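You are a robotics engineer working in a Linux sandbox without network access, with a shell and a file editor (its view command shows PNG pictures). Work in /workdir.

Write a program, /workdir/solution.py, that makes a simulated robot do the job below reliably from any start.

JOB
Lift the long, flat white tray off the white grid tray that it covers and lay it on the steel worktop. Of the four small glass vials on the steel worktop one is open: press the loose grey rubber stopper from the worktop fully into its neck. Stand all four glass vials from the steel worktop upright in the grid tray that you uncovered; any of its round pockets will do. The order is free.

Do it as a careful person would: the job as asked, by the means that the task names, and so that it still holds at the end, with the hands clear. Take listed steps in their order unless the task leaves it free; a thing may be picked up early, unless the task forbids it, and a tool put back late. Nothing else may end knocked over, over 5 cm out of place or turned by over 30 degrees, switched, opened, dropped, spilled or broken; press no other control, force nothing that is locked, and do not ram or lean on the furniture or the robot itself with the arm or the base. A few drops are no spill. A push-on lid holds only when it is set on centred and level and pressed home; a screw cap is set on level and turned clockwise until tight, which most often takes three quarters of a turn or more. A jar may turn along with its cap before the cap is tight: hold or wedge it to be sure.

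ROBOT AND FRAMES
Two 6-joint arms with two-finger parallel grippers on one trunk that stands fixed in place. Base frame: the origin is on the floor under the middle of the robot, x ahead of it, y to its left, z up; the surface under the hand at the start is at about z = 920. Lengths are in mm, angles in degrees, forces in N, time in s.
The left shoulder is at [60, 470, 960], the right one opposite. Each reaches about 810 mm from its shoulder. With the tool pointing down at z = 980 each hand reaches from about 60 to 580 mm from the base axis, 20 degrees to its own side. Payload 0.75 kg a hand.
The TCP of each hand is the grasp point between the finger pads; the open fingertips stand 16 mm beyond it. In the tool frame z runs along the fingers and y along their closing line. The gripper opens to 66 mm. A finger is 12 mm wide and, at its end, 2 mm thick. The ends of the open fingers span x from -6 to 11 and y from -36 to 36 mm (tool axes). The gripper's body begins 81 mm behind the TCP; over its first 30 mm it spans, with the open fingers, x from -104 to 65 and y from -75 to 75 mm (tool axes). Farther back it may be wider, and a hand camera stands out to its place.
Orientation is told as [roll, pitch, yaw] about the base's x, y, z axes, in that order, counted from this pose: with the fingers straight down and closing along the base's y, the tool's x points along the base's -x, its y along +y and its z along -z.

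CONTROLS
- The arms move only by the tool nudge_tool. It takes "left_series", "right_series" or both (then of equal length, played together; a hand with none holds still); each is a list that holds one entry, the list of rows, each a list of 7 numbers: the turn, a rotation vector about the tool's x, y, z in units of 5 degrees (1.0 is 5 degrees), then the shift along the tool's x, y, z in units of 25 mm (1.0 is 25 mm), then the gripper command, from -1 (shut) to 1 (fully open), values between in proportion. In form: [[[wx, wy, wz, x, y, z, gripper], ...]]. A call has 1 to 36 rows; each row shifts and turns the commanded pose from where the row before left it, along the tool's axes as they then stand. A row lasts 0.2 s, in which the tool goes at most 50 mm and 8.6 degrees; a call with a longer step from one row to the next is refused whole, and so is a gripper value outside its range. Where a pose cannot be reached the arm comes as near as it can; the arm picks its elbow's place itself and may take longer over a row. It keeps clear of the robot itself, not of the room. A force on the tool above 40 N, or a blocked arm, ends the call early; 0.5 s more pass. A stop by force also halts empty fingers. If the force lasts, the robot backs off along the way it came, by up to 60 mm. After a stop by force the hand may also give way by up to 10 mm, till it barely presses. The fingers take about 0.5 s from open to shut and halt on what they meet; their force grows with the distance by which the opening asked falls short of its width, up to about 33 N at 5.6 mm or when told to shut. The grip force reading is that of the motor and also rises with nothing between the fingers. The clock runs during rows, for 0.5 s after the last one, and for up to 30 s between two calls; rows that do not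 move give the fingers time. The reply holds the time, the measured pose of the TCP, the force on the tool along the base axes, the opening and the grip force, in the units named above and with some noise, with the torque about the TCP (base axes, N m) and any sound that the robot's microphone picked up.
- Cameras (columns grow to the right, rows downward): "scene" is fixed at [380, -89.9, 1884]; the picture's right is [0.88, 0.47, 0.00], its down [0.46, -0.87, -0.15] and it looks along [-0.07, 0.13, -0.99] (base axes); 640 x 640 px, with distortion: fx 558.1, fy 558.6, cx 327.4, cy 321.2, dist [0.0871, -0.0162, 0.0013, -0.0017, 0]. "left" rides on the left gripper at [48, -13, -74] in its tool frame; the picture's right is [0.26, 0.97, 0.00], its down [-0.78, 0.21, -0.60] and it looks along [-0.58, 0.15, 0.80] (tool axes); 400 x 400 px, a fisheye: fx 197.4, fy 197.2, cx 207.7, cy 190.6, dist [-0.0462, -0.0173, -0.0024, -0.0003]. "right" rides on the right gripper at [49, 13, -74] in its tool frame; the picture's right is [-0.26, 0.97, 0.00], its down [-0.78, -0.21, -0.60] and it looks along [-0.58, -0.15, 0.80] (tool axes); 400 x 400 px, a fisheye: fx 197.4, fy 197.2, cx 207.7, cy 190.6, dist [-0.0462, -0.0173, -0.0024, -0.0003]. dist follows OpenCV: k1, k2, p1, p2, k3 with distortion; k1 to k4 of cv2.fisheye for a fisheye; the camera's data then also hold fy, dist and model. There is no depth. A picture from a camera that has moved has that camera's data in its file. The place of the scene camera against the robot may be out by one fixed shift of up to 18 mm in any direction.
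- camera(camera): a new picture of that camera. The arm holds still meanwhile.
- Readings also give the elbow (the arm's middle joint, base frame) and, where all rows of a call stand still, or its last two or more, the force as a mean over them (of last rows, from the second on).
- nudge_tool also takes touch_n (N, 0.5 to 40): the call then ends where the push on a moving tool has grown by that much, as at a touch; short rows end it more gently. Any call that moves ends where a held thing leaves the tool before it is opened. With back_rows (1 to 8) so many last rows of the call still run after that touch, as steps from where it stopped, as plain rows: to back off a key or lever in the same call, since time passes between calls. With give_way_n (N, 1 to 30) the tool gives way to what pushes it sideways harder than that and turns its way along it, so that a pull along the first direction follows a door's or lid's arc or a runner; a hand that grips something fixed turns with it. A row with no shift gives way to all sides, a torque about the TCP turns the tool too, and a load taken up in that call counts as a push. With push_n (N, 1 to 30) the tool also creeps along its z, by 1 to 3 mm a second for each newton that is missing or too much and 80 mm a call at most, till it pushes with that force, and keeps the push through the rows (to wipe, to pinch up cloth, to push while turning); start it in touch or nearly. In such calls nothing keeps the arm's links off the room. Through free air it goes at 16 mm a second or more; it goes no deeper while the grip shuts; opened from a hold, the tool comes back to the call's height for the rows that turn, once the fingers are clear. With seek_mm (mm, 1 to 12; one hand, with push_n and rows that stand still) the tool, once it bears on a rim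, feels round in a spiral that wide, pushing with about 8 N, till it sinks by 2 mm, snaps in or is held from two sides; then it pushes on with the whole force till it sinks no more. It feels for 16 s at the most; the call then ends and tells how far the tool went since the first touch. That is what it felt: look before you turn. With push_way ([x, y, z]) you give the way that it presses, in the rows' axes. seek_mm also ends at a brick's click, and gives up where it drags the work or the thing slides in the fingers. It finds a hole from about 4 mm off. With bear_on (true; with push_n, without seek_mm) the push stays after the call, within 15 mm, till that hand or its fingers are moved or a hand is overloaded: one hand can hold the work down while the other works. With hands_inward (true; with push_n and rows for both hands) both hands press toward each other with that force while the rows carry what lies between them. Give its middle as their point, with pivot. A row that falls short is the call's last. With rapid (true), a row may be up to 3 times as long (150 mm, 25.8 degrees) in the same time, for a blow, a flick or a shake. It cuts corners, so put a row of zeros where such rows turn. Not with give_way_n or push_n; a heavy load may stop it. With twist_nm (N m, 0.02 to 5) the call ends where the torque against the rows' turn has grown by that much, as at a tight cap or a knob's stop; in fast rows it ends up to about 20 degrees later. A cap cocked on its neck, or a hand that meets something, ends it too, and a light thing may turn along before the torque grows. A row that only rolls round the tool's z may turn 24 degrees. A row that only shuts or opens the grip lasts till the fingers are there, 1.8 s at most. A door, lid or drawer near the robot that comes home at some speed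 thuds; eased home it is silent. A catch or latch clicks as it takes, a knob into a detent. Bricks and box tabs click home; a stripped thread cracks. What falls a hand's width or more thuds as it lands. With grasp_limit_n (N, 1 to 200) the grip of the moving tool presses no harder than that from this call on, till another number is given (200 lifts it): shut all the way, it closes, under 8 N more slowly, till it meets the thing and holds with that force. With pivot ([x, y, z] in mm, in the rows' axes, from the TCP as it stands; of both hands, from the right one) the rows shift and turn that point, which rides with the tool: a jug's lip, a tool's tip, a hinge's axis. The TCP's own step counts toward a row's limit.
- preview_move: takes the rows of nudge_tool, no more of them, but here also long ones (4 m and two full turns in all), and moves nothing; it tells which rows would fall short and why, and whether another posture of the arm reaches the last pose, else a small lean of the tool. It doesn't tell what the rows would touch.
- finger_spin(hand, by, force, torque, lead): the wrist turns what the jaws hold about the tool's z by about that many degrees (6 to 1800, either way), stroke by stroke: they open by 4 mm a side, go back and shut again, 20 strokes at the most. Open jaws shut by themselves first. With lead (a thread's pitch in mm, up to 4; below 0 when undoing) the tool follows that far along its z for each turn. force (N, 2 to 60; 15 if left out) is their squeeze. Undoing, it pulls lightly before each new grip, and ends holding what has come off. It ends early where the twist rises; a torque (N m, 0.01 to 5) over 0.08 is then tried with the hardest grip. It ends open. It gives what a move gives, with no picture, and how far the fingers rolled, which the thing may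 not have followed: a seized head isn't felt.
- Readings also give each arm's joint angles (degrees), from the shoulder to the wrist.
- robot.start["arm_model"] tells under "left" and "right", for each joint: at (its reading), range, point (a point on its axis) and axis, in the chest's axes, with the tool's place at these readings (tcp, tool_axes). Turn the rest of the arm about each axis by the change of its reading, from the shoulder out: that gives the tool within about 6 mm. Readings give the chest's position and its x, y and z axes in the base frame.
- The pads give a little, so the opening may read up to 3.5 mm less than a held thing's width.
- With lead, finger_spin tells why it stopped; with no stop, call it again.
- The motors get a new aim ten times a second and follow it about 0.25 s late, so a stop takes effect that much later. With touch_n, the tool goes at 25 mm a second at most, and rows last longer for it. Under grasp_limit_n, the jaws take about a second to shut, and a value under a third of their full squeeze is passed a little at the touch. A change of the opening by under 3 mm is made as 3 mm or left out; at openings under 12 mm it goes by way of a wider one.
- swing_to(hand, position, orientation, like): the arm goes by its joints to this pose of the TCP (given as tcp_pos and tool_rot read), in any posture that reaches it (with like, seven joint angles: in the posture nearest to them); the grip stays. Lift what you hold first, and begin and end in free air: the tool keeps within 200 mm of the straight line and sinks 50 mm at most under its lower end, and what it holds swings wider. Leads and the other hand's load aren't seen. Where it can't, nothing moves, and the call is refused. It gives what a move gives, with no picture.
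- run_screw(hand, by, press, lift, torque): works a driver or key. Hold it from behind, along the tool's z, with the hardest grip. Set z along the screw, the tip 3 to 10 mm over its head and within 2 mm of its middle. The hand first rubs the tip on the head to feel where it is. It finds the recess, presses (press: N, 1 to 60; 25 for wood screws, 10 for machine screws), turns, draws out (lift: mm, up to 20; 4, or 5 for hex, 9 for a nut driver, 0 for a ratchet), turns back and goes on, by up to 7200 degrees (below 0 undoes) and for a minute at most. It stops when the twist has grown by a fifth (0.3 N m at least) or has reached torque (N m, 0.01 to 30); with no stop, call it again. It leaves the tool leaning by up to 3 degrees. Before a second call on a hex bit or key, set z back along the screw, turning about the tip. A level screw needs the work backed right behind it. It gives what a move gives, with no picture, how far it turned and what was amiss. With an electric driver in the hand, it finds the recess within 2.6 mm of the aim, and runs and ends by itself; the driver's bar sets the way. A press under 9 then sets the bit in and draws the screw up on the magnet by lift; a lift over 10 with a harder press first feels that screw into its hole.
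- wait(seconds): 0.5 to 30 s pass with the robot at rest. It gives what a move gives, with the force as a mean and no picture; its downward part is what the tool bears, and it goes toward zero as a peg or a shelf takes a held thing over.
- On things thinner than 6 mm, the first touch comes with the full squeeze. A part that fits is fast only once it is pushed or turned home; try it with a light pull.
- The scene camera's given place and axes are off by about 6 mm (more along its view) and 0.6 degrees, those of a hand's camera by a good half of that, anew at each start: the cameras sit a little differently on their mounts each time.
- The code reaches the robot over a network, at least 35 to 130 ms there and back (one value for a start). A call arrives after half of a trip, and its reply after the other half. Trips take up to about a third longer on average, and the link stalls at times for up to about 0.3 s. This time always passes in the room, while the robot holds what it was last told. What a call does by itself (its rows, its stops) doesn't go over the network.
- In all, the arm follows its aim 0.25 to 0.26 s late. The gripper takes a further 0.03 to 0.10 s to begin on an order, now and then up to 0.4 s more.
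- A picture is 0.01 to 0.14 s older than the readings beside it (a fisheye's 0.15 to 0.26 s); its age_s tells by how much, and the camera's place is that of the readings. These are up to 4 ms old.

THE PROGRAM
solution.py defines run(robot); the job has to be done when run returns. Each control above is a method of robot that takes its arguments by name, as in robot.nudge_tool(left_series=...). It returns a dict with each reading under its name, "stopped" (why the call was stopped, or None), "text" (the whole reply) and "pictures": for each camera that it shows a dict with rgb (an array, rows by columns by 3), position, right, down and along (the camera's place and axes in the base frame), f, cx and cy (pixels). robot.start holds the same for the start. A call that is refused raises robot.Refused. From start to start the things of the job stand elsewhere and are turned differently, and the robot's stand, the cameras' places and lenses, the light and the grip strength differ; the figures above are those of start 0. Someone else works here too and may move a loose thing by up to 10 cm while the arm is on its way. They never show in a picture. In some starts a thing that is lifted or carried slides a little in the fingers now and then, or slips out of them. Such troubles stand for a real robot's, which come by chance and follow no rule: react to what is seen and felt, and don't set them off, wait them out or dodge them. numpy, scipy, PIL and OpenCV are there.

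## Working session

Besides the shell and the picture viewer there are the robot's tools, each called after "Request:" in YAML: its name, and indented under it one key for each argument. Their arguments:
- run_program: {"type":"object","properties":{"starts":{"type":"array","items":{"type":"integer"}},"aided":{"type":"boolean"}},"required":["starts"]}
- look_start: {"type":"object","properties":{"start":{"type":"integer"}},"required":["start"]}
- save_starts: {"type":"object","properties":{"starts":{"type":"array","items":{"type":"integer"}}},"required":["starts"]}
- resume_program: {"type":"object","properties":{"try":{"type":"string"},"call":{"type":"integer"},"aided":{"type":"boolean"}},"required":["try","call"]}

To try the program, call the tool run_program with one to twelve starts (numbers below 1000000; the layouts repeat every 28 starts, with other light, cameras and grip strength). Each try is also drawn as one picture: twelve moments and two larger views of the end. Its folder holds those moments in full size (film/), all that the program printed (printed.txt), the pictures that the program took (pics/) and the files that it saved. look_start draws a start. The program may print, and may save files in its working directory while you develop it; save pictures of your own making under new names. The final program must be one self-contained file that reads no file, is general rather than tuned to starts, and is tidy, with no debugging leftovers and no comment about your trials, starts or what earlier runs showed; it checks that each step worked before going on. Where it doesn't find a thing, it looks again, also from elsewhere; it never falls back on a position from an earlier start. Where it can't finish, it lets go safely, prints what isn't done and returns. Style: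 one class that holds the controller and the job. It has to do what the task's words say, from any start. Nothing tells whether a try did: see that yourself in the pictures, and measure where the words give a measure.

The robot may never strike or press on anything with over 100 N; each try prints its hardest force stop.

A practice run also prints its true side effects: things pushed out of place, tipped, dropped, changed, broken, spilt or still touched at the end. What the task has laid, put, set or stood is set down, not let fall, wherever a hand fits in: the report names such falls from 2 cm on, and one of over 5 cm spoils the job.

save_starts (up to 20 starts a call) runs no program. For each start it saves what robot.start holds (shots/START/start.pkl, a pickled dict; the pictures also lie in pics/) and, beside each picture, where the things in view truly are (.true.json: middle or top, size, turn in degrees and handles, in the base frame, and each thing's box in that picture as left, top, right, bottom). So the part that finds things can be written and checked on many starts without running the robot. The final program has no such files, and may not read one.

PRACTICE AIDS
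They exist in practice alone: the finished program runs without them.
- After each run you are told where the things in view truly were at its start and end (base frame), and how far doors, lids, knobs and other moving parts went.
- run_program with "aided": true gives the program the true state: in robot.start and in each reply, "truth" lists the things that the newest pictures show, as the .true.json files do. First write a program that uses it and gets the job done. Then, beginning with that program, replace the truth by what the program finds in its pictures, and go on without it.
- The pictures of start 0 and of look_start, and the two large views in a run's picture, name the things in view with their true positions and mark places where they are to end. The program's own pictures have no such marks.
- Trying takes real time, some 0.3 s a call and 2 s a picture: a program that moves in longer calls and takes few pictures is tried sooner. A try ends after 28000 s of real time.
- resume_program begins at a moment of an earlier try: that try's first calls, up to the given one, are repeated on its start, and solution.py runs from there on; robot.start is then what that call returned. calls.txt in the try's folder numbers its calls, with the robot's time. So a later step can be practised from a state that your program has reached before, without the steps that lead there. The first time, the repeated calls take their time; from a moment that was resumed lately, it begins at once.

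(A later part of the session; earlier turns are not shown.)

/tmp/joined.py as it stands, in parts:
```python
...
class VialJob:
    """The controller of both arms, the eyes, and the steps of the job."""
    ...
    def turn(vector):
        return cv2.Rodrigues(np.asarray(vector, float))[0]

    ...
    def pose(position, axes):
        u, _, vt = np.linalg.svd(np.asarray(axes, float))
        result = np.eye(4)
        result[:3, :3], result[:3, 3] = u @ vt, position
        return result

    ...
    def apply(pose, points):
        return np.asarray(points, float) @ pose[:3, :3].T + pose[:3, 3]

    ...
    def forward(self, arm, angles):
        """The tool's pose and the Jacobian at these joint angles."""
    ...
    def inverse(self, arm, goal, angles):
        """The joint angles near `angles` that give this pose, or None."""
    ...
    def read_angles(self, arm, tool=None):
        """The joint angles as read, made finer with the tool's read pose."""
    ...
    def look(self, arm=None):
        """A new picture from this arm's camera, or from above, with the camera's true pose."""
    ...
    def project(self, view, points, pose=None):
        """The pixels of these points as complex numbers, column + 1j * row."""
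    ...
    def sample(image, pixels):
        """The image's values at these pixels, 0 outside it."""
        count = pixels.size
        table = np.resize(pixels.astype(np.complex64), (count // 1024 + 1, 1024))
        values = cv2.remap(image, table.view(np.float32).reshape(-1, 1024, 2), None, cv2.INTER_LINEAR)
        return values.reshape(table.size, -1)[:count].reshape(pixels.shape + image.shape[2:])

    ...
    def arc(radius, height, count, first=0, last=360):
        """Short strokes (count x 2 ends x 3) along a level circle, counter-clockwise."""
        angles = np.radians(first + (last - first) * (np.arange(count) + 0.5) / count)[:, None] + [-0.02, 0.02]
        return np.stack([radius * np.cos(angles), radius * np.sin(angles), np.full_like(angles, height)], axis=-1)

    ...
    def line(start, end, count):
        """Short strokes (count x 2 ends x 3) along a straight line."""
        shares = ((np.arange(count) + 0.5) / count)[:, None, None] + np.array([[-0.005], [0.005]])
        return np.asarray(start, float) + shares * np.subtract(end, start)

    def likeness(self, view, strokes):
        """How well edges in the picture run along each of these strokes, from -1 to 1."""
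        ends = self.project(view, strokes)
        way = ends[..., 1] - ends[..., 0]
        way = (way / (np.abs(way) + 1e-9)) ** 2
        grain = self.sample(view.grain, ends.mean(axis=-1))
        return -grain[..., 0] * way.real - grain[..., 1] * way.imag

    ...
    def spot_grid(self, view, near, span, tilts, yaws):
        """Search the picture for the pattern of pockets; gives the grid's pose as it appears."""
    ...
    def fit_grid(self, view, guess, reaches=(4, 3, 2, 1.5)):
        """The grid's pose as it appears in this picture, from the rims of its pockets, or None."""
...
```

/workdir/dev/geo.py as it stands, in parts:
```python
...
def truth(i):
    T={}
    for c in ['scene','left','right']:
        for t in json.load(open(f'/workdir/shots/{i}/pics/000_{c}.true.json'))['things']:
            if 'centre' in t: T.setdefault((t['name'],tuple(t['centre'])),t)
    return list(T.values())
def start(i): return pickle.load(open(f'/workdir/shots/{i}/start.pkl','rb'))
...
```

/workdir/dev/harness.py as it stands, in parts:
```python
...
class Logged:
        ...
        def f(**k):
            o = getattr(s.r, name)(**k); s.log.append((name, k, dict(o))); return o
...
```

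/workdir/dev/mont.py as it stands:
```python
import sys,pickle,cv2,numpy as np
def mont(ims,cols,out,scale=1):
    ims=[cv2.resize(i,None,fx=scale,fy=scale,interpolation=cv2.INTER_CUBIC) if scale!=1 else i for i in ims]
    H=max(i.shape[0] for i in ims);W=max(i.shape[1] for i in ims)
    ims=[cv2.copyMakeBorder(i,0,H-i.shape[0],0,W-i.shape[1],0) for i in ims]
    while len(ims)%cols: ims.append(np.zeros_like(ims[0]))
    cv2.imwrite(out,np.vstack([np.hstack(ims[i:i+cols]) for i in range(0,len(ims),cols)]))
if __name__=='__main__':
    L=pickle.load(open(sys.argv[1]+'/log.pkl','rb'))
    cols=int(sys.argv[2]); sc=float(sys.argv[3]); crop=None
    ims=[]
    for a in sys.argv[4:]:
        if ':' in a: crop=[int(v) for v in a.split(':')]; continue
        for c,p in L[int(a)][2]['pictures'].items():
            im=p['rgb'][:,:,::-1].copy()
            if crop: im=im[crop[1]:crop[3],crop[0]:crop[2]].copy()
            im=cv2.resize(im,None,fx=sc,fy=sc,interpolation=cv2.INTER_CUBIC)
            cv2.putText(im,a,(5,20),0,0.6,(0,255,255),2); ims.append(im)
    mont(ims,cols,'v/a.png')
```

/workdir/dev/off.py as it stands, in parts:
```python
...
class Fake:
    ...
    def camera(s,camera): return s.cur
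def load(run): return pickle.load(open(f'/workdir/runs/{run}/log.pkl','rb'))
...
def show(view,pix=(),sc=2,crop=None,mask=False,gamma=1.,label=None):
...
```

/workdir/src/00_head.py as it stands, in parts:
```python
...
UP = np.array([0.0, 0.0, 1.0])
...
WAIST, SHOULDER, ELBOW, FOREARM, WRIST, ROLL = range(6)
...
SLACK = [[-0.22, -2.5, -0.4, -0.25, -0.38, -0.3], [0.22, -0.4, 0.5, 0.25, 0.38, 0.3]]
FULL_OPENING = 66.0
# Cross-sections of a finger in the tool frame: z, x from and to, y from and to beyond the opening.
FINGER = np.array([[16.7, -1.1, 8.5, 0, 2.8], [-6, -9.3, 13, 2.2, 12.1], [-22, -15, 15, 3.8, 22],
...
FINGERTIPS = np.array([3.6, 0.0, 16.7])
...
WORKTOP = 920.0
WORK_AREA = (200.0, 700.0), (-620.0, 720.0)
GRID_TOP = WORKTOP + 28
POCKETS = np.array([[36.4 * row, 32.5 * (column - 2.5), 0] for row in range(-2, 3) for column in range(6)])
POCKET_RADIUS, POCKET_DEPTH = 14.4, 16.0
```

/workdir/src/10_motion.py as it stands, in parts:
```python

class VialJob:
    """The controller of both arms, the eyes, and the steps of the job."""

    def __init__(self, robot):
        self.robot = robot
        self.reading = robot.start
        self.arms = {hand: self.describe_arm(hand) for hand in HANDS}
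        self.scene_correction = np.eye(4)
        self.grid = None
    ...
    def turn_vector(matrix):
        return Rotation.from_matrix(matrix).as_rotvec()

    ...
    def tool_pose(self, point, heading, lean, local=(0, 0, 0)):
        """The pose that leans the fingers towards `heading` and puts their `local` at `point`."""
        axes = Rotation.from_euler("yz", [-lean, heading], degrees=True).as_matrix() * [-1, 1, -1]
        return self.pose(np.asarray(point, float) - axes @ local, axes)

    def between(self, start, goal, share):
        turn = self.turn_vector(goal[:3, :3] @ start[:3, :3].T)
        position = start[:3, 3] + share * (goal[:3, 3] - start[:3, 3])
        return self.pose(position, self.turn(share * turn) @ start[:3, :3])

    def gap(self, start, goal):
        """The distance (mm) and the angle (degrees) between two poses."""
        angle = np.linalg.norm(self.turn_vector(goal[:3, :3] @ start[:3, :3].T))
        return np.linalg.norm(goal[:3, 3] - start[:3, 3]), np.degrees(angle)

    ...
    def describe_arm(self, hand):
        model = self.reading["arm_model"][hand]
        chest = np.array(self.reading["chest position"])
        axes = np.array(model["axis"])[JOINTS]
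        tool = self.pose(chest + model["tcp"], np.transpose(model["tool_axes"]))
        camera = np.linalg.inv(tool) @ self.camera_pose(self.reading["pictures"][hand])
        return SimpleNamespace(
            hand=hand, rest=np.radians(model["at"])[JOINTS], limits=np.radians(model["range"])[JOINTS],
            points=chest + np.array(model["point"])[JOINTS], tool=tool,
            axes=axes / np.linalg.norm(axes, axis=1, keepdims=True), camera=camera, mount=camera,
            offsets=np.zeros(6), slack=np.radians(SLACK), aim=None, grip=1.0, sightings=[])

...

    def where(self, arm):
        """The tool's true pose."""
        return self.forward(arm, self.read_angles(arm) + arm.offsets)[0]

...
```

```bash
cd /workdir && cat > src/30_things.py <<'E'

    # ---------------------------------------------------------------- vials and the stopper

    def shape(self, kind):
        """The outline of a round thing whose foot is the origin and whose x points at the camera."""
        if kind == STOPPER:
            return self.flange(STOPPER_HEIGHT)
        radius = VIAL_RADIUS
        parts = [self.arc(radius - 0.3, 0.8, 10, -90, 90), self.arc(radius, 34, 2, 90, 130),
                 self.arc(radius, 34, 2, 230, 270), self.line([0, radius, 33], [0, radius, 2], 5),
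                 self.line([0, -radius, 2], [0, -radius, 33], 5)]
        if kind == OPEN:
            return np.vstack(parts + [self.arc(10, VIAL_HEIGHT - 1, 14), self.arc(6.3, VIAL_HEIGHT, 10)])
        return np.vstack(parts + [self.flange(VIAL_HEIGHT + FLANGE)])

    def flange(self, top):
        return np.vstack([self.arc(STOPPER_RADIUS, top - FLANGE + 0.5, 12, -90, 90),
                          self.arc(STOPPER_RADIUS, top - 0.3, 12, 90, 270)])

    @staticmethod
    def facing(view, strokes, feet, axes=UP):
        """These strokes set on each foot and axis, and turned towards the camera."""
        across = np.cross(axes, view.pose[:3, 3] - feet)
        across /= np.linalg.norm(across, axis=-1, keepdims=True)
        frames = np.stack(np.broadcast_arrays(np.cross(across, axes), across, axes), axis=-2)
        points = strokes.reshape(-1, 3) @ frames + feet[..., None, :]
        return points.reshape(points.shape[:-2] + strokes.shape)

    def rate(self, view, kind, feet, axes=UP):
        """How well a thing of this kind on each foot agrees with the picture."""
        return self.likeness(view, self.facing(view, self.shape(kind), feet, axes)).mean(axis=-1)
E
cat >> src/00_head.py.new <<'E'
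E
rm src/00_head.py.new; python3 - <<'E'
p='/workdir/src/00_head.py'; s=open(p).read()
s=s.replace('''POCKET_RADIUS, POCKET_DEPTH = 14.4, 16.0
''','''POCKET_RADIUS, POCKET_DEPTH = 14.4, 16.0
OPEN, CLOSED, STOPPER = "open vial", "stoppered vial", "stopper"
VIAL_RADIUS, VIAL_HEIGHT = 12.5, 48.0
STOPPER_RADIUS, STOPPER_HEIGHT, FLANGE = 9.5, 10.0, 3.0
''')
open(p,'w').write(s)
E
cat >> dev/off.py <<'E'
def true_things(T):
    out=[]
    for t in T:
        if 'centre' not in t: continue
        if t['name']=='glass vial': out.append((OPEN,np.array(t['centre'][:2])))
        if t['name']=='stoppered vial': out.append((CLOSED,np.array(t['centre'][:2])))
        if t['name']=='rubber stopper' and t['centre'][2]<940: out.append((STOPPER,np.array(t['centre'][:2])))
    return out
def scene_job(i):
    st=start(i); J=VialJob(Fake(st)); G=np.array([t for t in truth(i) if 'grid' in t['name']][0]['centre'])+[0,0,14]
    v=J.look(); g=J.fit_grid(v,J.spot_grid(v,J.pose([450,50,GRID_TOP],np.eye(3)),(250,450),[0],[-4,0,4]),(2,1.5,1.5))
    J.grid=J.pose(G,np.eye(3)); J.scene_correction=J.grid@np.linalg.inv(g); return J,J.look()
E
cat > /tmp/a.py <<'E'
exec(open('/workdir/dev/off.py').read())
ims=[]
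for i in range(28):
    J,v=scene_job(i); TT=true_things(truth(i)); t=time.time()
    G=J.grid[:3,3]
    X=np.stack(np.meshgrid(np.arange(G[0]-170,G[0]+160,1.5),np.arange(G[1]-480,G[1]+350,1.5),[920.],indexing='ij'),-1)[:,:,0]
    free=~((abs(X[...,0]-G[0])<125)&(abs(X[...,1]-G[1])<120))
    s='%2d'%i
    for kind in (OPEN,CLOSED,STOPPER):
        S=np.vstack([J.rate(v,kind,x) for x in X])*free
        s+=' | '+kind[:8]; R=S.copy()
        for k,p in TT:
            d=np.linalg.norm(X[...,:2]-p,axis=-1)
            if k==kind:
                j=np.unravel_index((S*(d<6)).argmax(),S.shape); s+=' %.2f(%.1f)'%(S[j],d[j])
            R[d<30]=0
        s+=' false %.2f'%R.max()
        if kind==OPEN:
            p=[p for k,p in TT if k==OPEN]
            if p: c=J.project(v,np.r_[p[0],944]); ims.append(show(v,[],4,(c.real-20,c.imag-20,c.real+20,c.imag+20),label=i))
    print(s,'%.1fs'%(time.time()-t))
mont(ims,7,'/workdir/v/a.png')
E
python3 /tmp/a.py
```

```text
 0 | open via 0.69(0.5) false 0.38 | stoppere 0.85(0.5) 0.89(0.7) 0.81(0.5) false 0.41 | stopper 0.28(1.1) false 0.44 2.5s
 1 | open via 0.70(0.5) false 0.35 | stoppere 0.89(0.5) 0.86(1.1) 0.85(1.8) false 0.36 | stopper 0.88(1.1) false 0.62 2.5s
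 2 | open via 0.70(1.5) false 0.35 | stoppere 0.77(1.6) 0.81(1.1) 0.88(1.0) false 0.37 | stopper 0.87(0.7) false 0.60 2.4s
 3 | open via 0.80(0.5) false 0.37 | stoppere 0.85(1.0) 0.84(1.1) 0.87(1.0) false 0.39 | stopper 0.84(0.7) false 0.62 2.4s
 4 | open via 0.72(0.5) false 0.36 | stoppere 0.92(0.5) 0.90(0.7) 0.81(0.5) false 0.43 | stopper 0.93(0.7) false 0.48 2.4s
 5 | open via 0.61(1.0) false 0.44 | stoppere 0.85(1.0) 0.86(0.7) 0.83(1.0) false 0.43 | stopper -0.06(288.6) false 0.56 2.2s
 6 | open via 0.75(0.7) false 0.32 | stoppere 0.88(0.5) 0.87(0.7) 0.82(1.8) false 0.34 | stopper 0.18(4.0) false 0.45 2.5s
 7 | open via 0.76(2.5) false 0.33 | stoppere 0.88(0.5) 0.85(1.1) 0.80(1.8) false 0.36 | stopper 0.84(0.7) false 0.52 2.5s
 8 | open via 0.79(2.5) false 0.44 | stoppere 0.89(0.5) 0.90(0.7) 0.82(0.5) false 0.45 | stopper 0.74(0.7) false 0.51 2.4s
 9 | open via 0.65(1.8) false 0.38 | stoppere 0.82(1.0) 0.80(1.1) 0.84(1.6) false 0.38 | stopper 0.90(0.7) false 0.49 2.4s
10 | open via 0.64(1.1) false 0.38 | stoppere 0.82(1.0) 0.68(0.7) 0.80(1.8) false 0.38 | stopper 0.69(2.1) false 0.43 2.5s
11 | open via 0.67(1.6) false 0.32 | stoppere 0.82(1.6) 0.80(1.1) 0.86(1.0) false 0.34 | stopper 0.83(0.7) false 0.48 2.5s
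12 | open via 0.84(1.4) false 0.40 | stoppere 0.87(1.0) 0.82(0.7) 0.76(1.8) false 0.41 | stopper 0.94(0.7) false 0.45 2.5s
13 | open via 0.68(0.0) false 0.39 | stoppere 0.91(0.5) 0.87(1.1) 0.79(1.6) false 0.40 | stopper 0.90(1.1) false 0.44 2.5s
14 | open via 0.79(0.0) false 0.32 | stoppere 0.78(0.5) 0.82(1.1) 0.87(1.0) false 0.37 | stopper 0.86(0.7) false 0.55 2.4s
15 | open via 0.70(0.5) false 0.40 | stoppere 0.88(0.5) 0.90(0.7) 0.75(2.5) false 0.43 | stopper 0.18(5.0) false 0.45 2.3s
16 | open via 0.65(0.5) false 0.35 | stoppere 0.85(0.5) 0.86(1.1) 0.85(1.0) false 0.39 | stopper 0.91(0.7) false 0.47 2.2s
17 | open via 0.69(1.0) false 0.39 | stoppere 0.90(0.5) 0.89(0.7) 0.81(1.6) false 0.43 | stopper 0.91(0.7) false 0.45 2.7s
18 | open via 0.68(1.6) false 0.34 | stoppere 0.83(1.8) 0.80(2.1) 0.82(1.0) false 0.35 | stopper 0.92(0.7) false 0.44 2.7s
19 | open via 0.66(0.5) false 0.35 | stoppere 0.88(0.5) 0.84(0.7) 0.84(1.0) false 0.38 | stopper 0.92(0.7) false 0.49 2.6s
20 | open via 0.70(0.5) false 0.39 | stoppere 0.83(1.6) 0.85(1.1) 0.87(1.8) false 0.41 | stopper 0.82(0.7) false 0.62 2.7s
21 | open via 0.76(1.6) false 0.36 | stoppere 0.87(1.0) 0.90(0.7) 0.87(0.5) false 0.38 | stopper 0.94(0.7) false 0.46 2.7s
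22 | open via 0.69(0.5) false 0.35 | stoppere 0.81(0.5) 0.90(0.7) 0.75(1.0) false 0.34 | stopper 0.91(0.7) false 0.40 2.6s
23 | open via 0.70(0.7) false 0.31 | stoppere 0.84(1.0) 0.73(0.7) 0.79(1.6) false 0.35 | stopper 0.91(0.7) false 0.47 2.6s
24 | open via 0.71(3.4) false 0.44 | stoppere 0.85(1.0) 0.81(0.7) 0.87(1.6) false 0.45 | stopper 0.90(0.7) false 0.64 2.6s
25 | open via 0.63(0.7) false 0.42 | stoppere 0.87(1.0) 0.81(2.1) 0.85(1.0) false 0.44 | stopper 0.93(0.7) false 0.57 2.7s
26 | open via 0.68(1.8) false 0.37 | stoppere 0.89(1.0) 0.87(0.7) 0.81(0.5) false 0.42 | stopper 0.58(1.1) false 0.42 2.8s
27 | open via 0.62(2.9) false 0.38 | stoppere 0.85(1.8) 0.85(0.7) 0.90(1.6) false 0.41 | stopper 0.88(0.7) false 0.50 2.6s
```

View /workdir/v/a.png

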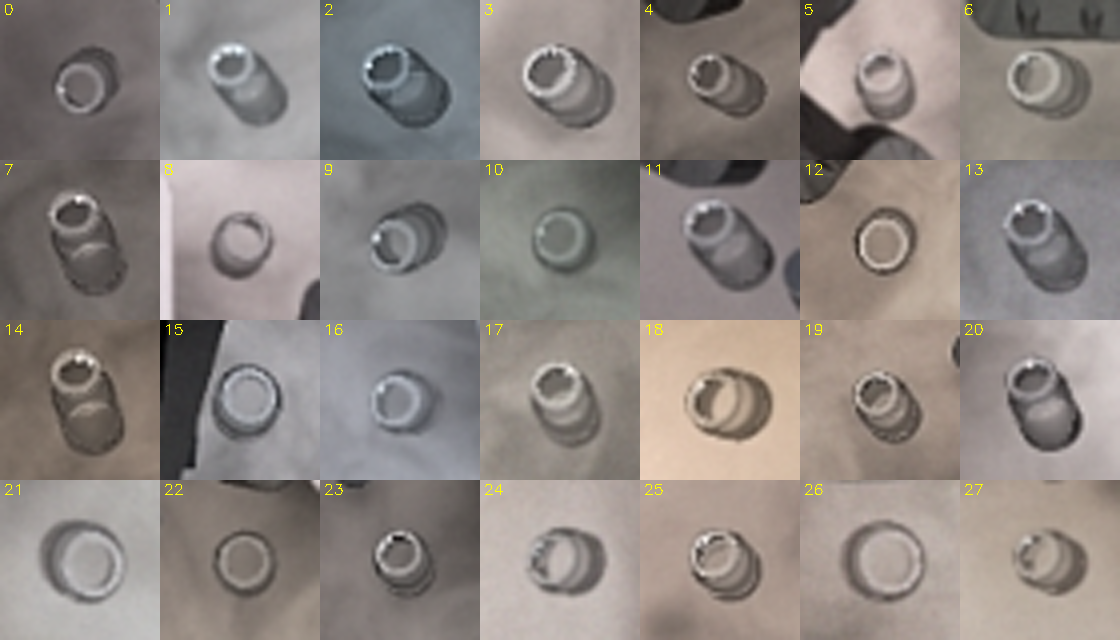

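```bash
cd /workdir && cat > /tmp/a.py <<'E'
exec(open('/workdir/dev/off.py').read())
L=load('009_start3'); J=VialJob(Fake(L[0][2])); a=J.arms['right']
print(np.degrees(a.limits).T); print(np.degrees(J.arms['left'].limits).T); print(a.axes, J.arms['left'].axes[0]); print(J.apply(np.linalg.inv(a.tool),a.points))
cmd=None; D=[];Tq=[]
for n,k,o in L[1:]:
    J.reading=o
    if n=='swing_to' and k['hand']=='right':
        cmd=J.pose(k['position'],Rotation.from_euler('xyz',k['orientation'],degrees=True).as_matrix()*[-1,1,-1])
    elif n=='nudge_tool' and 'right_series' in k:
        if 'push_n' in k: break
        if o['stopped']: continue
        for r in k['right_series'][0]: cmd=cmd@J.pose(np.array(r[3:6])*25,J.turn(np.radians(r[:3])*5))
    else: continue
    q=J.read_angles(a); d=np.degrees(J.inverse(a,cmd,q)-q); Jac=J.forward(a,q)[1]
    tq=-Jac.T@np.r_[np.array(o['right_wrist_force'])/1000,o['right_wrist_torque']]
    D.append(d);Tq.append(tq)
D=np.array(D);Tq=np.array(Tq)
for j in range(6):
    p=np.polyfit(D[:,j],Tq[:,j],1); print(j,p,np.std(Tq[:,j]-np.polyval(p,D[:,j])).round(2),D[:,j].min().round(2),D[:,j].max().round(2))
print(np.c_[D,Tq][-18:])
t=time.time()
for i in range(1000): J.forward(a,q)
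print(time.time()-t)
E
python3 /tmp/a.py
```

```text
[[-175. -104.    2. -175. -105. -175.]
 [ 175.   70.  178.  175.  126.  175.]]
[[-175. -104.    2. -175. -105. -175.]
 [ 175.   70.  178.  175.  126.  175.]]
[[ 0.    0.    1.  ]
 [-0.76  0.65  0.  ]
 [-0.76  0.65  0.  ]
 [ 0.64  0.74  0.2 ]
 [-0.76  0.65  0.  ]
 [-0.01 -0.01 -1.  ]] [ 0.  0. -1.]
[[ 229.47 -265.05  211.9 ]
 [ 229.78 -265.43  163.9 ]
 [ 191.87 -221.75 -136.41]
 [  63.96  -73.94 -178.61]
 [  -0.1     0.02 -199.71]
 [   0.02   -0.05  -95.  ]]
0 [ 1.11 -0.1 ] 0.3 -0.13 0.2
1 [ 1.98  2.06] 1.5 -2.02 3.1
2 [ 1.66  0.92] 2.35 -0.89 0.28
3 [ 0.38 -0.  ] 0.12 -0.42 0.3
4 [ 2.41  0.17] 1.7 -0.63 0.45
5 [-0.01 -0.  ] 0.03 -0.29 0.44
[[ 0.04 -1.13 -0.41 -0.08  0.02 -0.12 -0.33 -0.13  0.95 -0.08  0.44 -0.02]
 [ 0.2  -0.98 -0.5   0.04  0.17  0.19  0.48  0.15  2.22  0.33  1.36  0.02]
 [ 0.05 -0.92 -0.84  0.17  0.17 -0.22  0.26 -1.2  -1.47  0.15 -0.3   0.03]
 [ 0.03 -0.88 -0.68 -0.24  0.19  0.24 -0.13  0.17  1.84 -0.11  0.88 -0.06]
 [ 0.02 -0.02 -0.67 -0.24  0.21  0.23 -0.46  0.08 -2.26 -0.24 -1.62 -0.01]
 [ 0.06 -0.16 -0.59 -0.24  0.16  0.17 -0.37  0.16 -2.11 -0.26 -1.7  -0.03]
 [ 0.06  0.08 -0.63 -0.24  0.27  0.18 -0.11  0.82 -0.56 -0.07 -1.06 -0.01]
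 [ 0.13  0.68 -0.59 -0.24  0.23  0.24 -0.28  2.5  -2.06 -0.15 -2.43 -0.01]
 [ 0.14  1.44 -0.3  -0.23 -0.12  0.25 -0.07  5.75 -1.22 -0.05 -3.53 -0.01]
 [ 0.17  2.16  0.06 -0.23 -0.61  0.27 -0.11  7.88 -0.94 -0.06 -4.47 -0.02]
 [ 0.14  3.1   0.15 -0.23 -0.63  0.25  0.01 11.05  1.54 -0.15 -4.58 -0.05]
 [ 0.11 -1.06 -0.58 -0.02  0.12  0.13 -0.23 -0.53 -0.1  -0.1   0.17  0.02]
 [ 0.04 -1.03 -0.59 -0.03  0.09  0.05 -0.38 -0.56 -0.41 -0.06  0.17  0.07]
 [ 0.04 -1.03 -0.6  -0.03  0.11  0.05 -0.11 -1.22 -0.95 -0.    0.28  0.02]
 [ 0.04 -1.03 -0.6  -0.03  0.11  0.05 -0.09 -1.34 -1.17  0.04  0.2   0.02]
 [ 0.04 -0.99 -0.66 -0.03  0.22  0.06  0.22 -0.5  -0.57  0.16 -0.04  0.02]
 [ 0.05 -1.06 -0.55 -0.03  0.08  0.07  0.1  -1.17 -1.03  0.    0.19 -0.01]
 [ 0.04 -0.94 -0.17 -0.13 -0.01 -0.09 -0.45  0.43  2.03 -0.1   0.88  0.04]]
0.1768660545349121
```

```bash
cd /workdir && python3 - <<'E'
p='/workdir/src/10_motion.py'; s=open(p).read()
i=s.index('    def where(self, arm):')
s=s[:i]+'''    def angles(self, arm):
        """The true joint angles."""
        return self.read_angles(arm) + arm.offsets

    def where(self, arm):
        """The tool's true pose."""
        return self.forward(arm, self.angles(arm))[0]

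    def tool_point(self, arm, angles, local):
        """Where the tool's point `local` is at these angles, and how each joint moves it."""
        tool, jacobian = self.forward(arm, angles)
        point = self.apply(tool, local)
        return point, jacobian[:3] + np.cross(jacobian[3:].T, point - tool[:3, 3]).T

    def at_height(self, arm, angles, local, height):
        """These angles with the shoulder turned until the tool's point `local` is at `height`."""
        angles = angles.copy()
        for _ in range(3):
            point, jacobian = self.tool_point(arm, angles, local)
            angles[SHOULDER] += (height - point[2]) / jacobian[2, SHOULDER]
        return angles

    @staticmethod
    def bearing(arm, point):
        """The direction from the shoulder to a point, in degrees."""
        return np.degrees(np.arctan2(*(point - arm.points[SHOULDER])[1::-1]))

    def solve(self, arm, goal):
        """True joint angles for this pose that are well inside the arm's ranges, or None."""
        if np.linalg.norm(self.apply(goal, WRIST_CENTRE) - arm.points[SHOULDER]) > ARM_LENGTH:
            return None
        angles = np.radians([0.0, 25, 55, 0, 85, 0])
        swing = self.bearing(arm, goal[:3, 3]) - self.bearing(arm, arm.tool[:3, 3])
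        angles[WAIST] = arm.rest[WAIST] + np.radians(swing) * arm.axes[WAIST, 2]
        angles = self.inverse(arm, goal, angles)
        if angles is None:
            return None
        read, room = angles - arm.offsets, np.radians([5, 5, 28, 80, 125, 60])
        inside = (read > arm.limits[:, 0] + room).all() and (read < arm.limits[:, 1] - np.radians(5)).all()
        return angles if inside else None

    # ---------------------------------------------------------------- motion

    def send(self, arm, aims, grips=None):
        """Command a row for each of these joint aims; False if the arm was stopped."""
        rows, last = [], self.forward(arm, arm.aim)[0]
        for aim, opening in zip(aims, grips or [arm.opening] * len(aims)):
            goal = self.forward(arm, aim)[0]
            distance, angle = self.gap(last, goal)
            parts, start = int(max(distance / 48, angle / 8.2)) + 1, last
            for part in range(1, parts + 1):
                stop = self.between(start, goal, part / parts)
                step = np.linalg.inv(last) @ stop
                rows.append([*np.degrees(self.turn_vector(step[:3, :3])) / 5, *step[:3, 3] / 25,
                             2 * opening / FULL_OPENING - 1])
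                last = stop
            arm.aim, arm.opening = aim.copy(), opening
        for first in range(0, len(rows), 36):
            series = {f"{arm.hand}_series": [np.array(rows[first:first + 36]).tolist()]}
            self.reading = self.robot.nudge_tool(**series)
            if self.reading["stopped"] or "out of reach" in self.reading["text"]:
                self.relax(arm)
                return False
        return True

    def relax(self, arm):
        """Put the aim amid each joint's slack, where the arm stands still and presses on nothing."""
        arm.aim = self.read_angles(arm) + arm.slack.mean(axis=0)
        goal = self.forward(arm, arm.aim)[0]
        angles = Rotation.from_matrix(goal[:3, :3] * [-1, 1, -1]).as_euler("xyz", degrees=True)
        self.reading = self.robot.swing_to(hand=arm.hand, position=goal[:3, 3].tolist(),
                                           orientation=angles.tolist())

    def grip(self, arm, *openings):
        """Order these openings one after the other; gives the width that the fingers reach."""
        openings = [*openings, openings[-1], openings[-1]]
        self.send(arm, [arm.aim] * len(openings), openings)
        return self.width(arm)

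    def width(self, arm):
        return self.reading[f"{arm.hand}_gripper_width"]

    def follow(self, arm, path):
        """Lead the joints along `path`, taking up their slack, and leave them relaxed at its end."""
        path = np.vstack([self.angles(arm), path]) - arm.offsets
        middle = arm.slack.mean(axis=0)
        leads, run, lead = [], np.zeros(6), middle
        for step in np.diff(path, axis=0):
            moving = np.abs(step) > np.radians(0.004)
            lead = np.where(moving, np.where(step > 0, arm.slack[1], arm.slack[0]), lead)
            run = np.where(step * run < 0, step, run + step)
            leads.append(lead)
        aims = [path[0] + (leads[0] + 2 * middle) / 3, path[0] + (5 * leads[0] + middle) / 6]
        aims += list(path[1:] + leads)
        aims += [aims[-1], path[-1] + (lead + middle) / 2, path[-1] + middle]
        if not self.send(arm, aims):
            raise Setback("the arm was stopped on its way")
        missed = np.clip(path[-1] - self.read_angles(arm), -0.01, 0.01) * (np.abs(run) > np.radians(2))
        arm.slack += 0.2 * missed

    def shares(self, start, goal, speed):
        """How far along a smooth move between two poses each row is, at `speed` mm a row."""
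        distance, angle = self.gap(start, goal)
        count = int(1.5 * max(distance / speed, angle / 7)) + 3
        return (1 - np.cos(np.pi * np.arange(1, count + 1) / count)) / 2

    def carry(self, arm, goal, speed=22.0):
        """Move the tool in a straight line to this pose."""
        path = [self.angles(arm)]
        start = self.forward(arm, path[0])[0]
        for share in self.shares(start, goal, speed):
            path.append(self.inverse(arm, self.between(start, goal, share), path[-1]))
            if path[-1] is None:
                raise Setback("a straight move leaves the arm's reach")
        self.follow(arm, path[1:])

    def travel(self, arm, goal):
        """Go to these joint angles: up first, then across above everything, and down last."""
        def lifted(angles):
            height = self.tool_point(arm, angles, FINGERTIPS)[0][2]
            return self.at_height(arm, angles, FINGERTIPS, max(height, TRAVEL_HEIGHT))

        start, path = self.angles(arm), []
        corners = [start, lifted(start), lifted(goal), goal]
        for leg, (first, last) in enumerate(zip(corners, corners[1:])):
            if np.abs(last - first).max() > 1e-3:
                shares = self.shares(self.forward(arm, first)[0], self.forward(arm, last)[0], 36 if leg == 1 else 20)
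                steps = [first + share * (last - first) for share in shares]
                path += [lifted(step) for step in steps] if leg == 1 else steps
        if path:
            self.follow(arm, path)

    def park(self):
        """Draw both hands back, clear of the worktop and of the view from above."""
        for arm in self.arms.values():
            spot = np.array([130.0, np.sign(arm.points[SHOULDER, 1]) * 230, WORKTOP + 200])
            if np.linalg.norm(self.where(arm)[:3, 3] - spot) > 30:
                self.travel(arm, self.solve(arm, self.tool_pose(spot, self.bearing(arm, spot), 0)))

    def line_up(self, arm, local, target, tolerance=0.4):
        """Shift the hand until lowering it would bring the tool's point `local` onto `target`.

        The waist and the wrist do the shifting, with a dying shake that frees them from friction.
        """
        joints = [WAIST, WRIST]
        base = self.read_angles(arm) + arm.slack.mean(axis=0)
        for attempt in range(9):
            landing, jacobian = self.tool_point(arm, self.at_height(arm, self.angles(arm), local, target[2]), local)
            miss = (target - landing)[:2]
            if np.linalg.norm(miss) < tolerance * max(1.0, attempt / 4):
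                return
            change = np.zeros(6)
            change[joints] = np.linalg.solve(jacobian[:2, joints], miss)
            needed = np.abs(change) * np.linalg.norm(jacobian[:2], axis=0) > tolerance / 2
            base = np.where(needed, base + change, base)
            aim, shake = np.where(needed, base, arm.aim), np.radians(SHAKE) * needed
            self.send(arm, [aim + shake * (1 - row / 8) * (-1) ** row for row in range(9)])
        raise Setback("the hand could not be lined up")

    def go_to_height(self, arm, local, height, tolerance=0.6):
        """Raise or lower the tool's point `local` by the shoulder alone, which hardly shifts it.

        Gives by how much it stays above `height`; it gives up where something holds it back.
        """
        def remaining():
            point, jacobian = self.tool_point(arm, self.angles(arm), local)
            return point[2] - height, -jacobian[2, SHOULDER]

        above, lever = remaining()
        way = 1 if above > 0 else -1
        lead = arm.slack[int(way > 0), SHOULDER]
        goal = arm.aim.copy()
        goal[SHOULDER] = self.read_angles(arm)[SHOULDER] + lead + (above - way * min(4.0, abs(above))) / lever
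        for _ in range(5):
            if way * above < tolerance:
                break
            count = int(abs(goal - arm.aim)[SHOULDER] * lever / 6) + 2
            shares = np.sin(np.pi / 2 * np.arange(1, count + 1) / count)
            if not self.send(arm, [arm.aim + share * (goal - arm.aim) for share in shares]):
                break
            above, lever = remaining()
            if way * (goal[SHOULDER] - self.read_angles(arm)[SHOULDER] - lead) > np.radians(1.2 if way > 0 else 4):
                break
            goal[SHOULDER] += above / lever
        return remaining()[0]
'''
s=s.replace("aim=None, grip=1.0, sightings=[])","aim=None, opening=FULL_OPENING,\n            sightings=[])")
s=s.replace('''class VialJob:''','''class VialJob:''')
open(p,'w').write(s)
p='/workdir/src/00_head.py'; s=open(p).read()
s=s.replace('''FULL_OPENING = 66.0
''','''SHAKE = [0.6, 0, 0, 0, 1.2, 0]
ARM_LENGTH = 594.0
WRIST_CENTRE = np.array([0.0, 0.0, -200.0])
FULL_OPENING = 66.0
''')
s=s.replace('''GRID_TOP = WORKTOP + 28
''','''TRAVEL_HEIGHT = WORKTOP + 100
GRID_TOP = WORKTOP + 28
GRID_HALF = np.array([116.0, 110.0])
TRAY_HALF, TRAY_HEIGHT, TRAY_RIM = np.array([47.0, 161.0]), 18.0, 12.0
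''')
s=s.rstrip('\n')+'''

Setback = RuntimeError


'''
open(p,'w').write(s)
E
head -c 300 src/10_motion.py; cat >> src/30_things.py <<'E'

    @staticmethod
    def lattice(centre, span, pitch):
        """Level points at this pitch within `span` (x and y) of the centre."""
        xs, ys = (np.arange(-(half // pitch), half // pitch + 1) * pitch for half in np.broadcast_to(span, 2))
        return centre + np.stack(np.meshgrid(xs, ys, [0.0], indexing="ij"), axis=-1)[:, :, 0]

    def outside(self, pose, half, points):
        """How far these points lie outside a rectangle, seen from above."""
        return (np.abs(self.apply(np.linalg.inv(pose), points)[..., :2]) - half).max(axis=-1)

    def measure(self, view, kind, foot, span):
        """The best foot for this kind of thing within `span` of `foot`, and how well it fits."""
        for reach, pitch in ((span, 0.6), (0.75, 0.15)):
            feet = self.lattice(foot, reach, pitch).reshape(-1, 3)
            scores = self.rate(view, kind, feet)
            foot = feet[scores.argmax()]
        return foot, scores.max()

    # ---------------------------------------------------------------- the white tray

    def tray_outline(self):
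        strokes = []
        for inset in (0, TRAY_RIM):
            x, y = TRAY_HALF - inset
            for sign in (-1, 1):
                strokes += [self.line([sign * x, 10 - y, TRAY_HEIGHT], [sign * x, y - 10, TRAY_HEIGHT], 10),
                            self.line([8 - x, sign * y, TRAY_HEIGHT], [x - 8, sign * y, TRAY_HEIGHT], 5)]
        return np.vstack(strokes)

    def find_tray(self, view, near, span, turns):
        """The best pose of the tray's foot within `span` and `turns` degrees of `near`, and its fit."""
        outline = self.tray_outline()
        for reach, pitch, turn, step in ((span, 2.5, turns, 1.5), (2.5, 0.8, 1.0, 0.5)):
            feet, best = self.lattice(near[:3, 3], reach, pitch).reshape(-1, 3), (-1.0, near)
            for yaw in np.radians(np.arange(-turn, turn + 0.01, step)):
                axes = self.turn(yaw * UP) @ near[:3, :3]
                scores = self.likeness(view, feet[:, None, None] + outline @ axes.T).mean(axis=-1)
                if scores.max() > best[0]:
                    best = scores.max(), self.pose(feet[scores.argmax()], axes)
            near = best[1]
        return near, best[0]
E
cat > /tmp/a.py <<'E'
exec(open('/workdir/dev/off.py').read())
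ims=[]
for i in range(28):
    J,v=scene_job(i); t=time.time()
    T,s=J.find_tray(v,J.grid,60,9)
    sc=J.likeness(v,J.apply(T,J.tray_outline()))
    print(i,(T[:3,3]-J.grid[:3,3])[:2],np.degrees(J.turn_vector(T[:3,:3]))[2].round(1),'%.2f'%s,sc[:30].mean().round(2),sc[30:].mean().round(2),'%.1fs'%(time.time()-t),end=' || ' if i%2==0 else '\n')
    c=J.project(v,T[:3,3]); 
    if i<6: ims.append(show(v,[J.project(v,J.apply(T,J.tray_outline()))[:,0]],2,(c.real-120,c.imag-120,c.real+120,c.imag+120),label=i))
mont(ims,3,'/workdir/v/a.png')
E
python3 /tmp/a.py
```

```text
class VialJob:
    """The controller of both arms, the eyes, and the steps of the job."""

    def __init__(self, robot):
        self.robot = robot
        self.reading = robot.start
        self.arms = {hand: self.describe_arm(hand) for hand in HANDS}
        self.scene_correction = np.eye(4)
  0 [-1.7 -1.7] 0.0 0.69 0.72 0.66 0.4s || 1 [-1.7  1.6] 0.0 0.72 0.86 0.58 0.4s
2 [-1.7 -0.8] 0.0 0.76 0.79 0.72 0.3s || 3 [-10.    0.8] 0.0 0.78 0.83 0.73 0.3s
4 [-1.7  0. ] 0.0 0.63 0.83 0.42 0.4s || 5 [-10.   -2.5] 0.0 0.69 0.63 0.75 0.4s
6 [-1.7 -1.6] 0.0 0.80 0.79 0.81 0.4s || 7 [ 1.7 -0.8] 0.0 0.67 0.7 0.65 0.4s
8 [-9.2  9.2] 0.0 0.77 0.71 0.82 0.5s || 9 [-10.8  -1.7] 0.0 0.76 0.68 0.83 0.4s
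10 [-10.   -2.5] 0.0 0.68 0.64 0.71 0.4s || 11 [-10.    1.6] 0.0 0.77 0.75 0.78 0.4s
12 [-1.7 -2.5] 0.0 0.75 0.71 0.78 0.3s || 13 [-9.2 -0.8] 0.0 0.72 0.68 0.76 0.4s
14 [-1.7 -0.8] 0.0 0.72 0.77 0.67 0.4s || 15 [-10.  -15.8] 0.0 0.68 0.62 0.74 0.3s
16 [-2.5 -1.7] 0.0 0.75 0.78 0.71 0.4s || 17 [-1.7 -0.8] 0.0 0.70 0.73 0.66 0.4s
18 [-10.   -2.5] 0.0 0.72 0.63 0.82 0.4s || 19 [-2.5 -0.8] 0.0 0.75 0.79 0.72 0.4s
20 [ 1.7 -0.8] 0.0 0.75 0.88 0.62 0.4s || 21 [ -9.2 -10.9] 0.5 0.64 0.53 0.76 0.4s
22 [-1.7 -2.5] 0.0 0.75 0.74 0.76 0.4s || 23 [ 1.7 -2.5] 0.0 0.69 0.82 0.56 0.4s
24 [ 1.7 -2.5] 0.0 0.75 0.87 0.64 0.3s || 25 [-10.   -1.7] 0.0 0.68 0.62 0.74 0.4s
26 [ 0.1  1.6] 1.0 0.69 0.78 0.6 0.4s || 27 [ -0.8 -10. ] 0.5 0.65 0.73 0.57 0.4s
```

View /workdir/v/a.png

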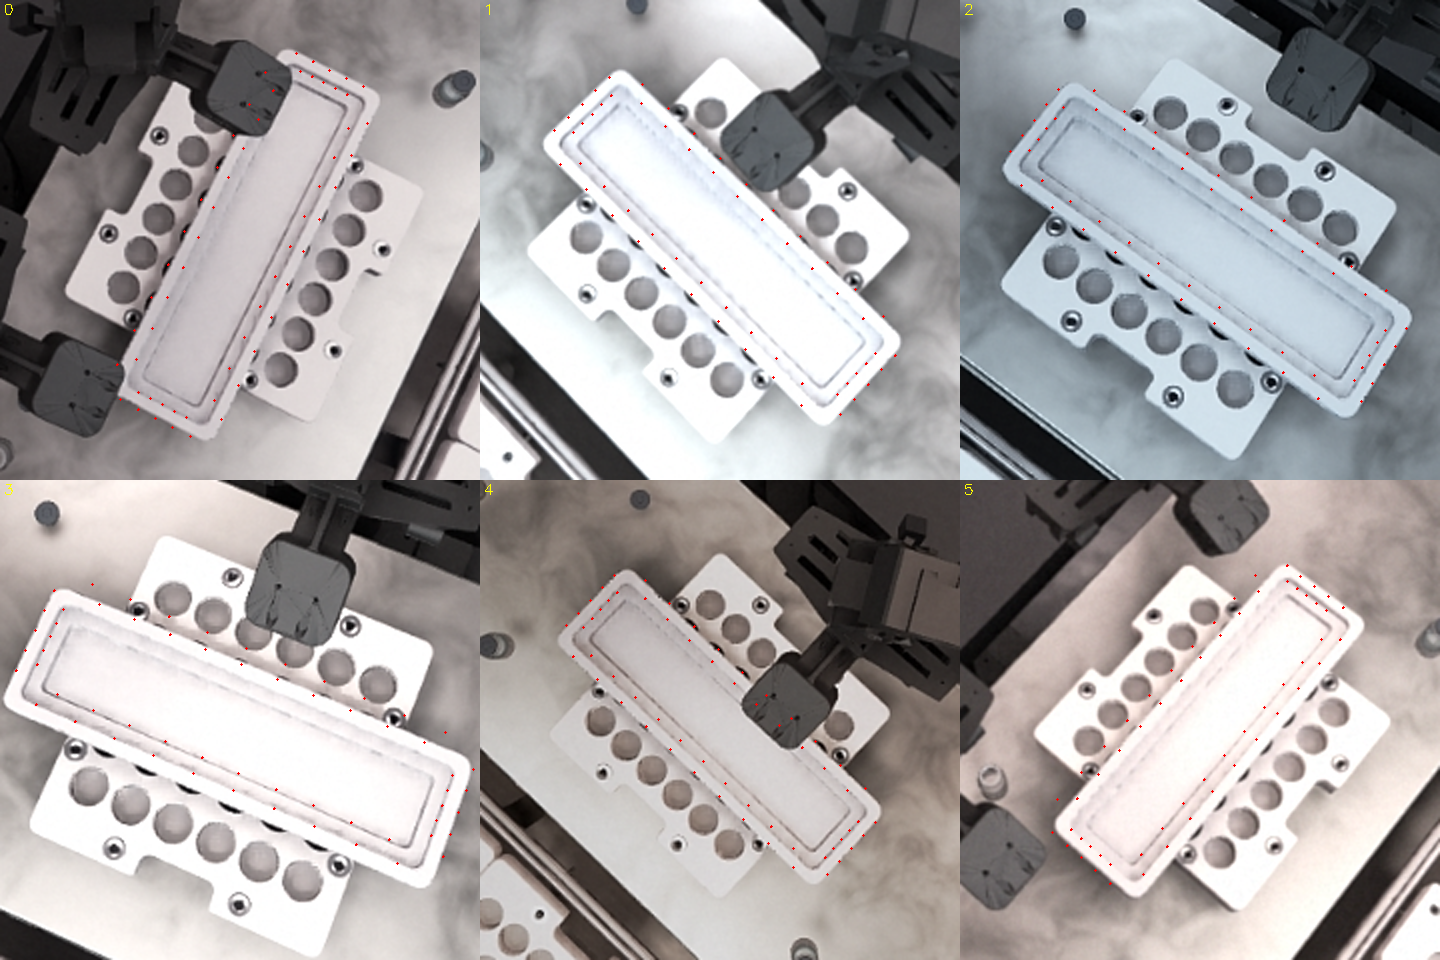

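```bash
cd /workdir && cat > /tmp/a.py <<'E'
exec(open('/workdir/dev/off.py').read())
PX=[];PY=[]
xs=np.arange(-60,60.1,1.); ys=np.arange(125,175,1.)
for i in range(28):
    J,v=scene_job(i)
    P=J.lattice(J.grid[:3,3]+[0,0,16],(60,175),1.); top=J.sample(v.gray,J.project(v,P))
    gx=np.abs(np.gradient(top,axis=0)); gy=np.abs(np.gradient(top,axis=1))
    PX.append(np.median(np.c_[gx[:,45:65],gx[:,-65:-45]],axis=1)); PY.append(np.median(gy[45:75],axis=0))
px=np.mean(PX,0); py=np.mean(PY,0)
print([(int(x),round(float(a),1),round(float(b),1)) for x,a,b in zip(xs[75:113],px[75:113],px[::-1][75:113])])
print([(int(y),round(float(a),1),round(float(b),1)) for y,a,b in zip(range(128,168),py[175+128:175+168],py[::-1][175+128:175+168])])
E
python3 /tmp/a.py; python3 dev/mont.py runs/004_start3 3 1.3 19 28 32
```

```text
[(15, 0.6, 1.1), (16, 0.9, 1.3), (17, 1.3, 1.5), (18, 1.6, 1.6), (19, 1.8, 1.7), (20, 1.9, 1.7), (21, 2.5, 1.9), (22, 4.6, 2.4), (23, 8.3, 3.3), (24, 9.4, 3.5), (25, 4.5, 2.8), (26, 6.9, 3.7), (27, 10.8, 5.0), (28, 7.2, 3.4), (29, 1.8, 1.5), (30, 2.0, 1.6), (31, 3.2, 2.1), (32, 4.0, 2.2), (33, 4.8, 2.3), (34, 4.9, 2.2), (35, 3.3, 1.7), (36, 5.1, 3.3), (37, 11.9, 6.4), (38, 12.4, 6.5), (39, 7.2, 4.2), (40, 2.4, 1.8), (41, 0.5, 0.6), (42, 0.2, 0.4), (43, 0.6, 0.7), (44, 3.0, 3.6), (45, 9.5, 11.4), (46, 19.2, 23.2), (47, 25.0, 29.9), (48, 20.3, 25.3), (49, 10.4, 13.6), (50, 3.3, 4.4), (51, 1.3, 1.1), (52, 1.0, 0.9)]
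[(128, 0.5, 0.8), (129, 0.5, 1.0), (130, 0.5, 1.0), (131, 0.8, 0.9), (132, 2.1, 1.0), (133, 5.0, 1.4), (134, 8.8, 2.5), (135, 10.9, 4.2), (136, 9.7, 5.4), (137, 8.6, 5.3), (138, 12.7, 4.6), (139, 12.6, 6.8), (140, 13.8, 6.5), (141, 9.9, 6.0), (142, 4.1, 4.3), (143, 0.9, 2.1), (144, 1.3, 1.0), (145, 2.3, 1.4), (146, 4.9, 3.0), (147, 9.7, 5.1), (148, 13.5, 6.6), (149, 10.6, 4.4), (150, 2.7, 3.1), (151, 13.4, 9.0), (152, 16.7, 9.8), (153, 11.9, 6.1), (154, 5.7, 2.3), (155, 2.1, 0.6), (156, 0.6, 0.4), (157, 0.4, 1.5), (158, 2.3, 6.2), (159, 8.4, 15.9), (160, 18.0, 26.6), (161, 23.7, 29.1), (162, 19.2, 20.7), (163, 10.0, 9.0), (164, 3.4, 2.3), (165, 1.3, 1.2), (166, 0.9, 1.5), (167, 1.0, 1.3)]
```

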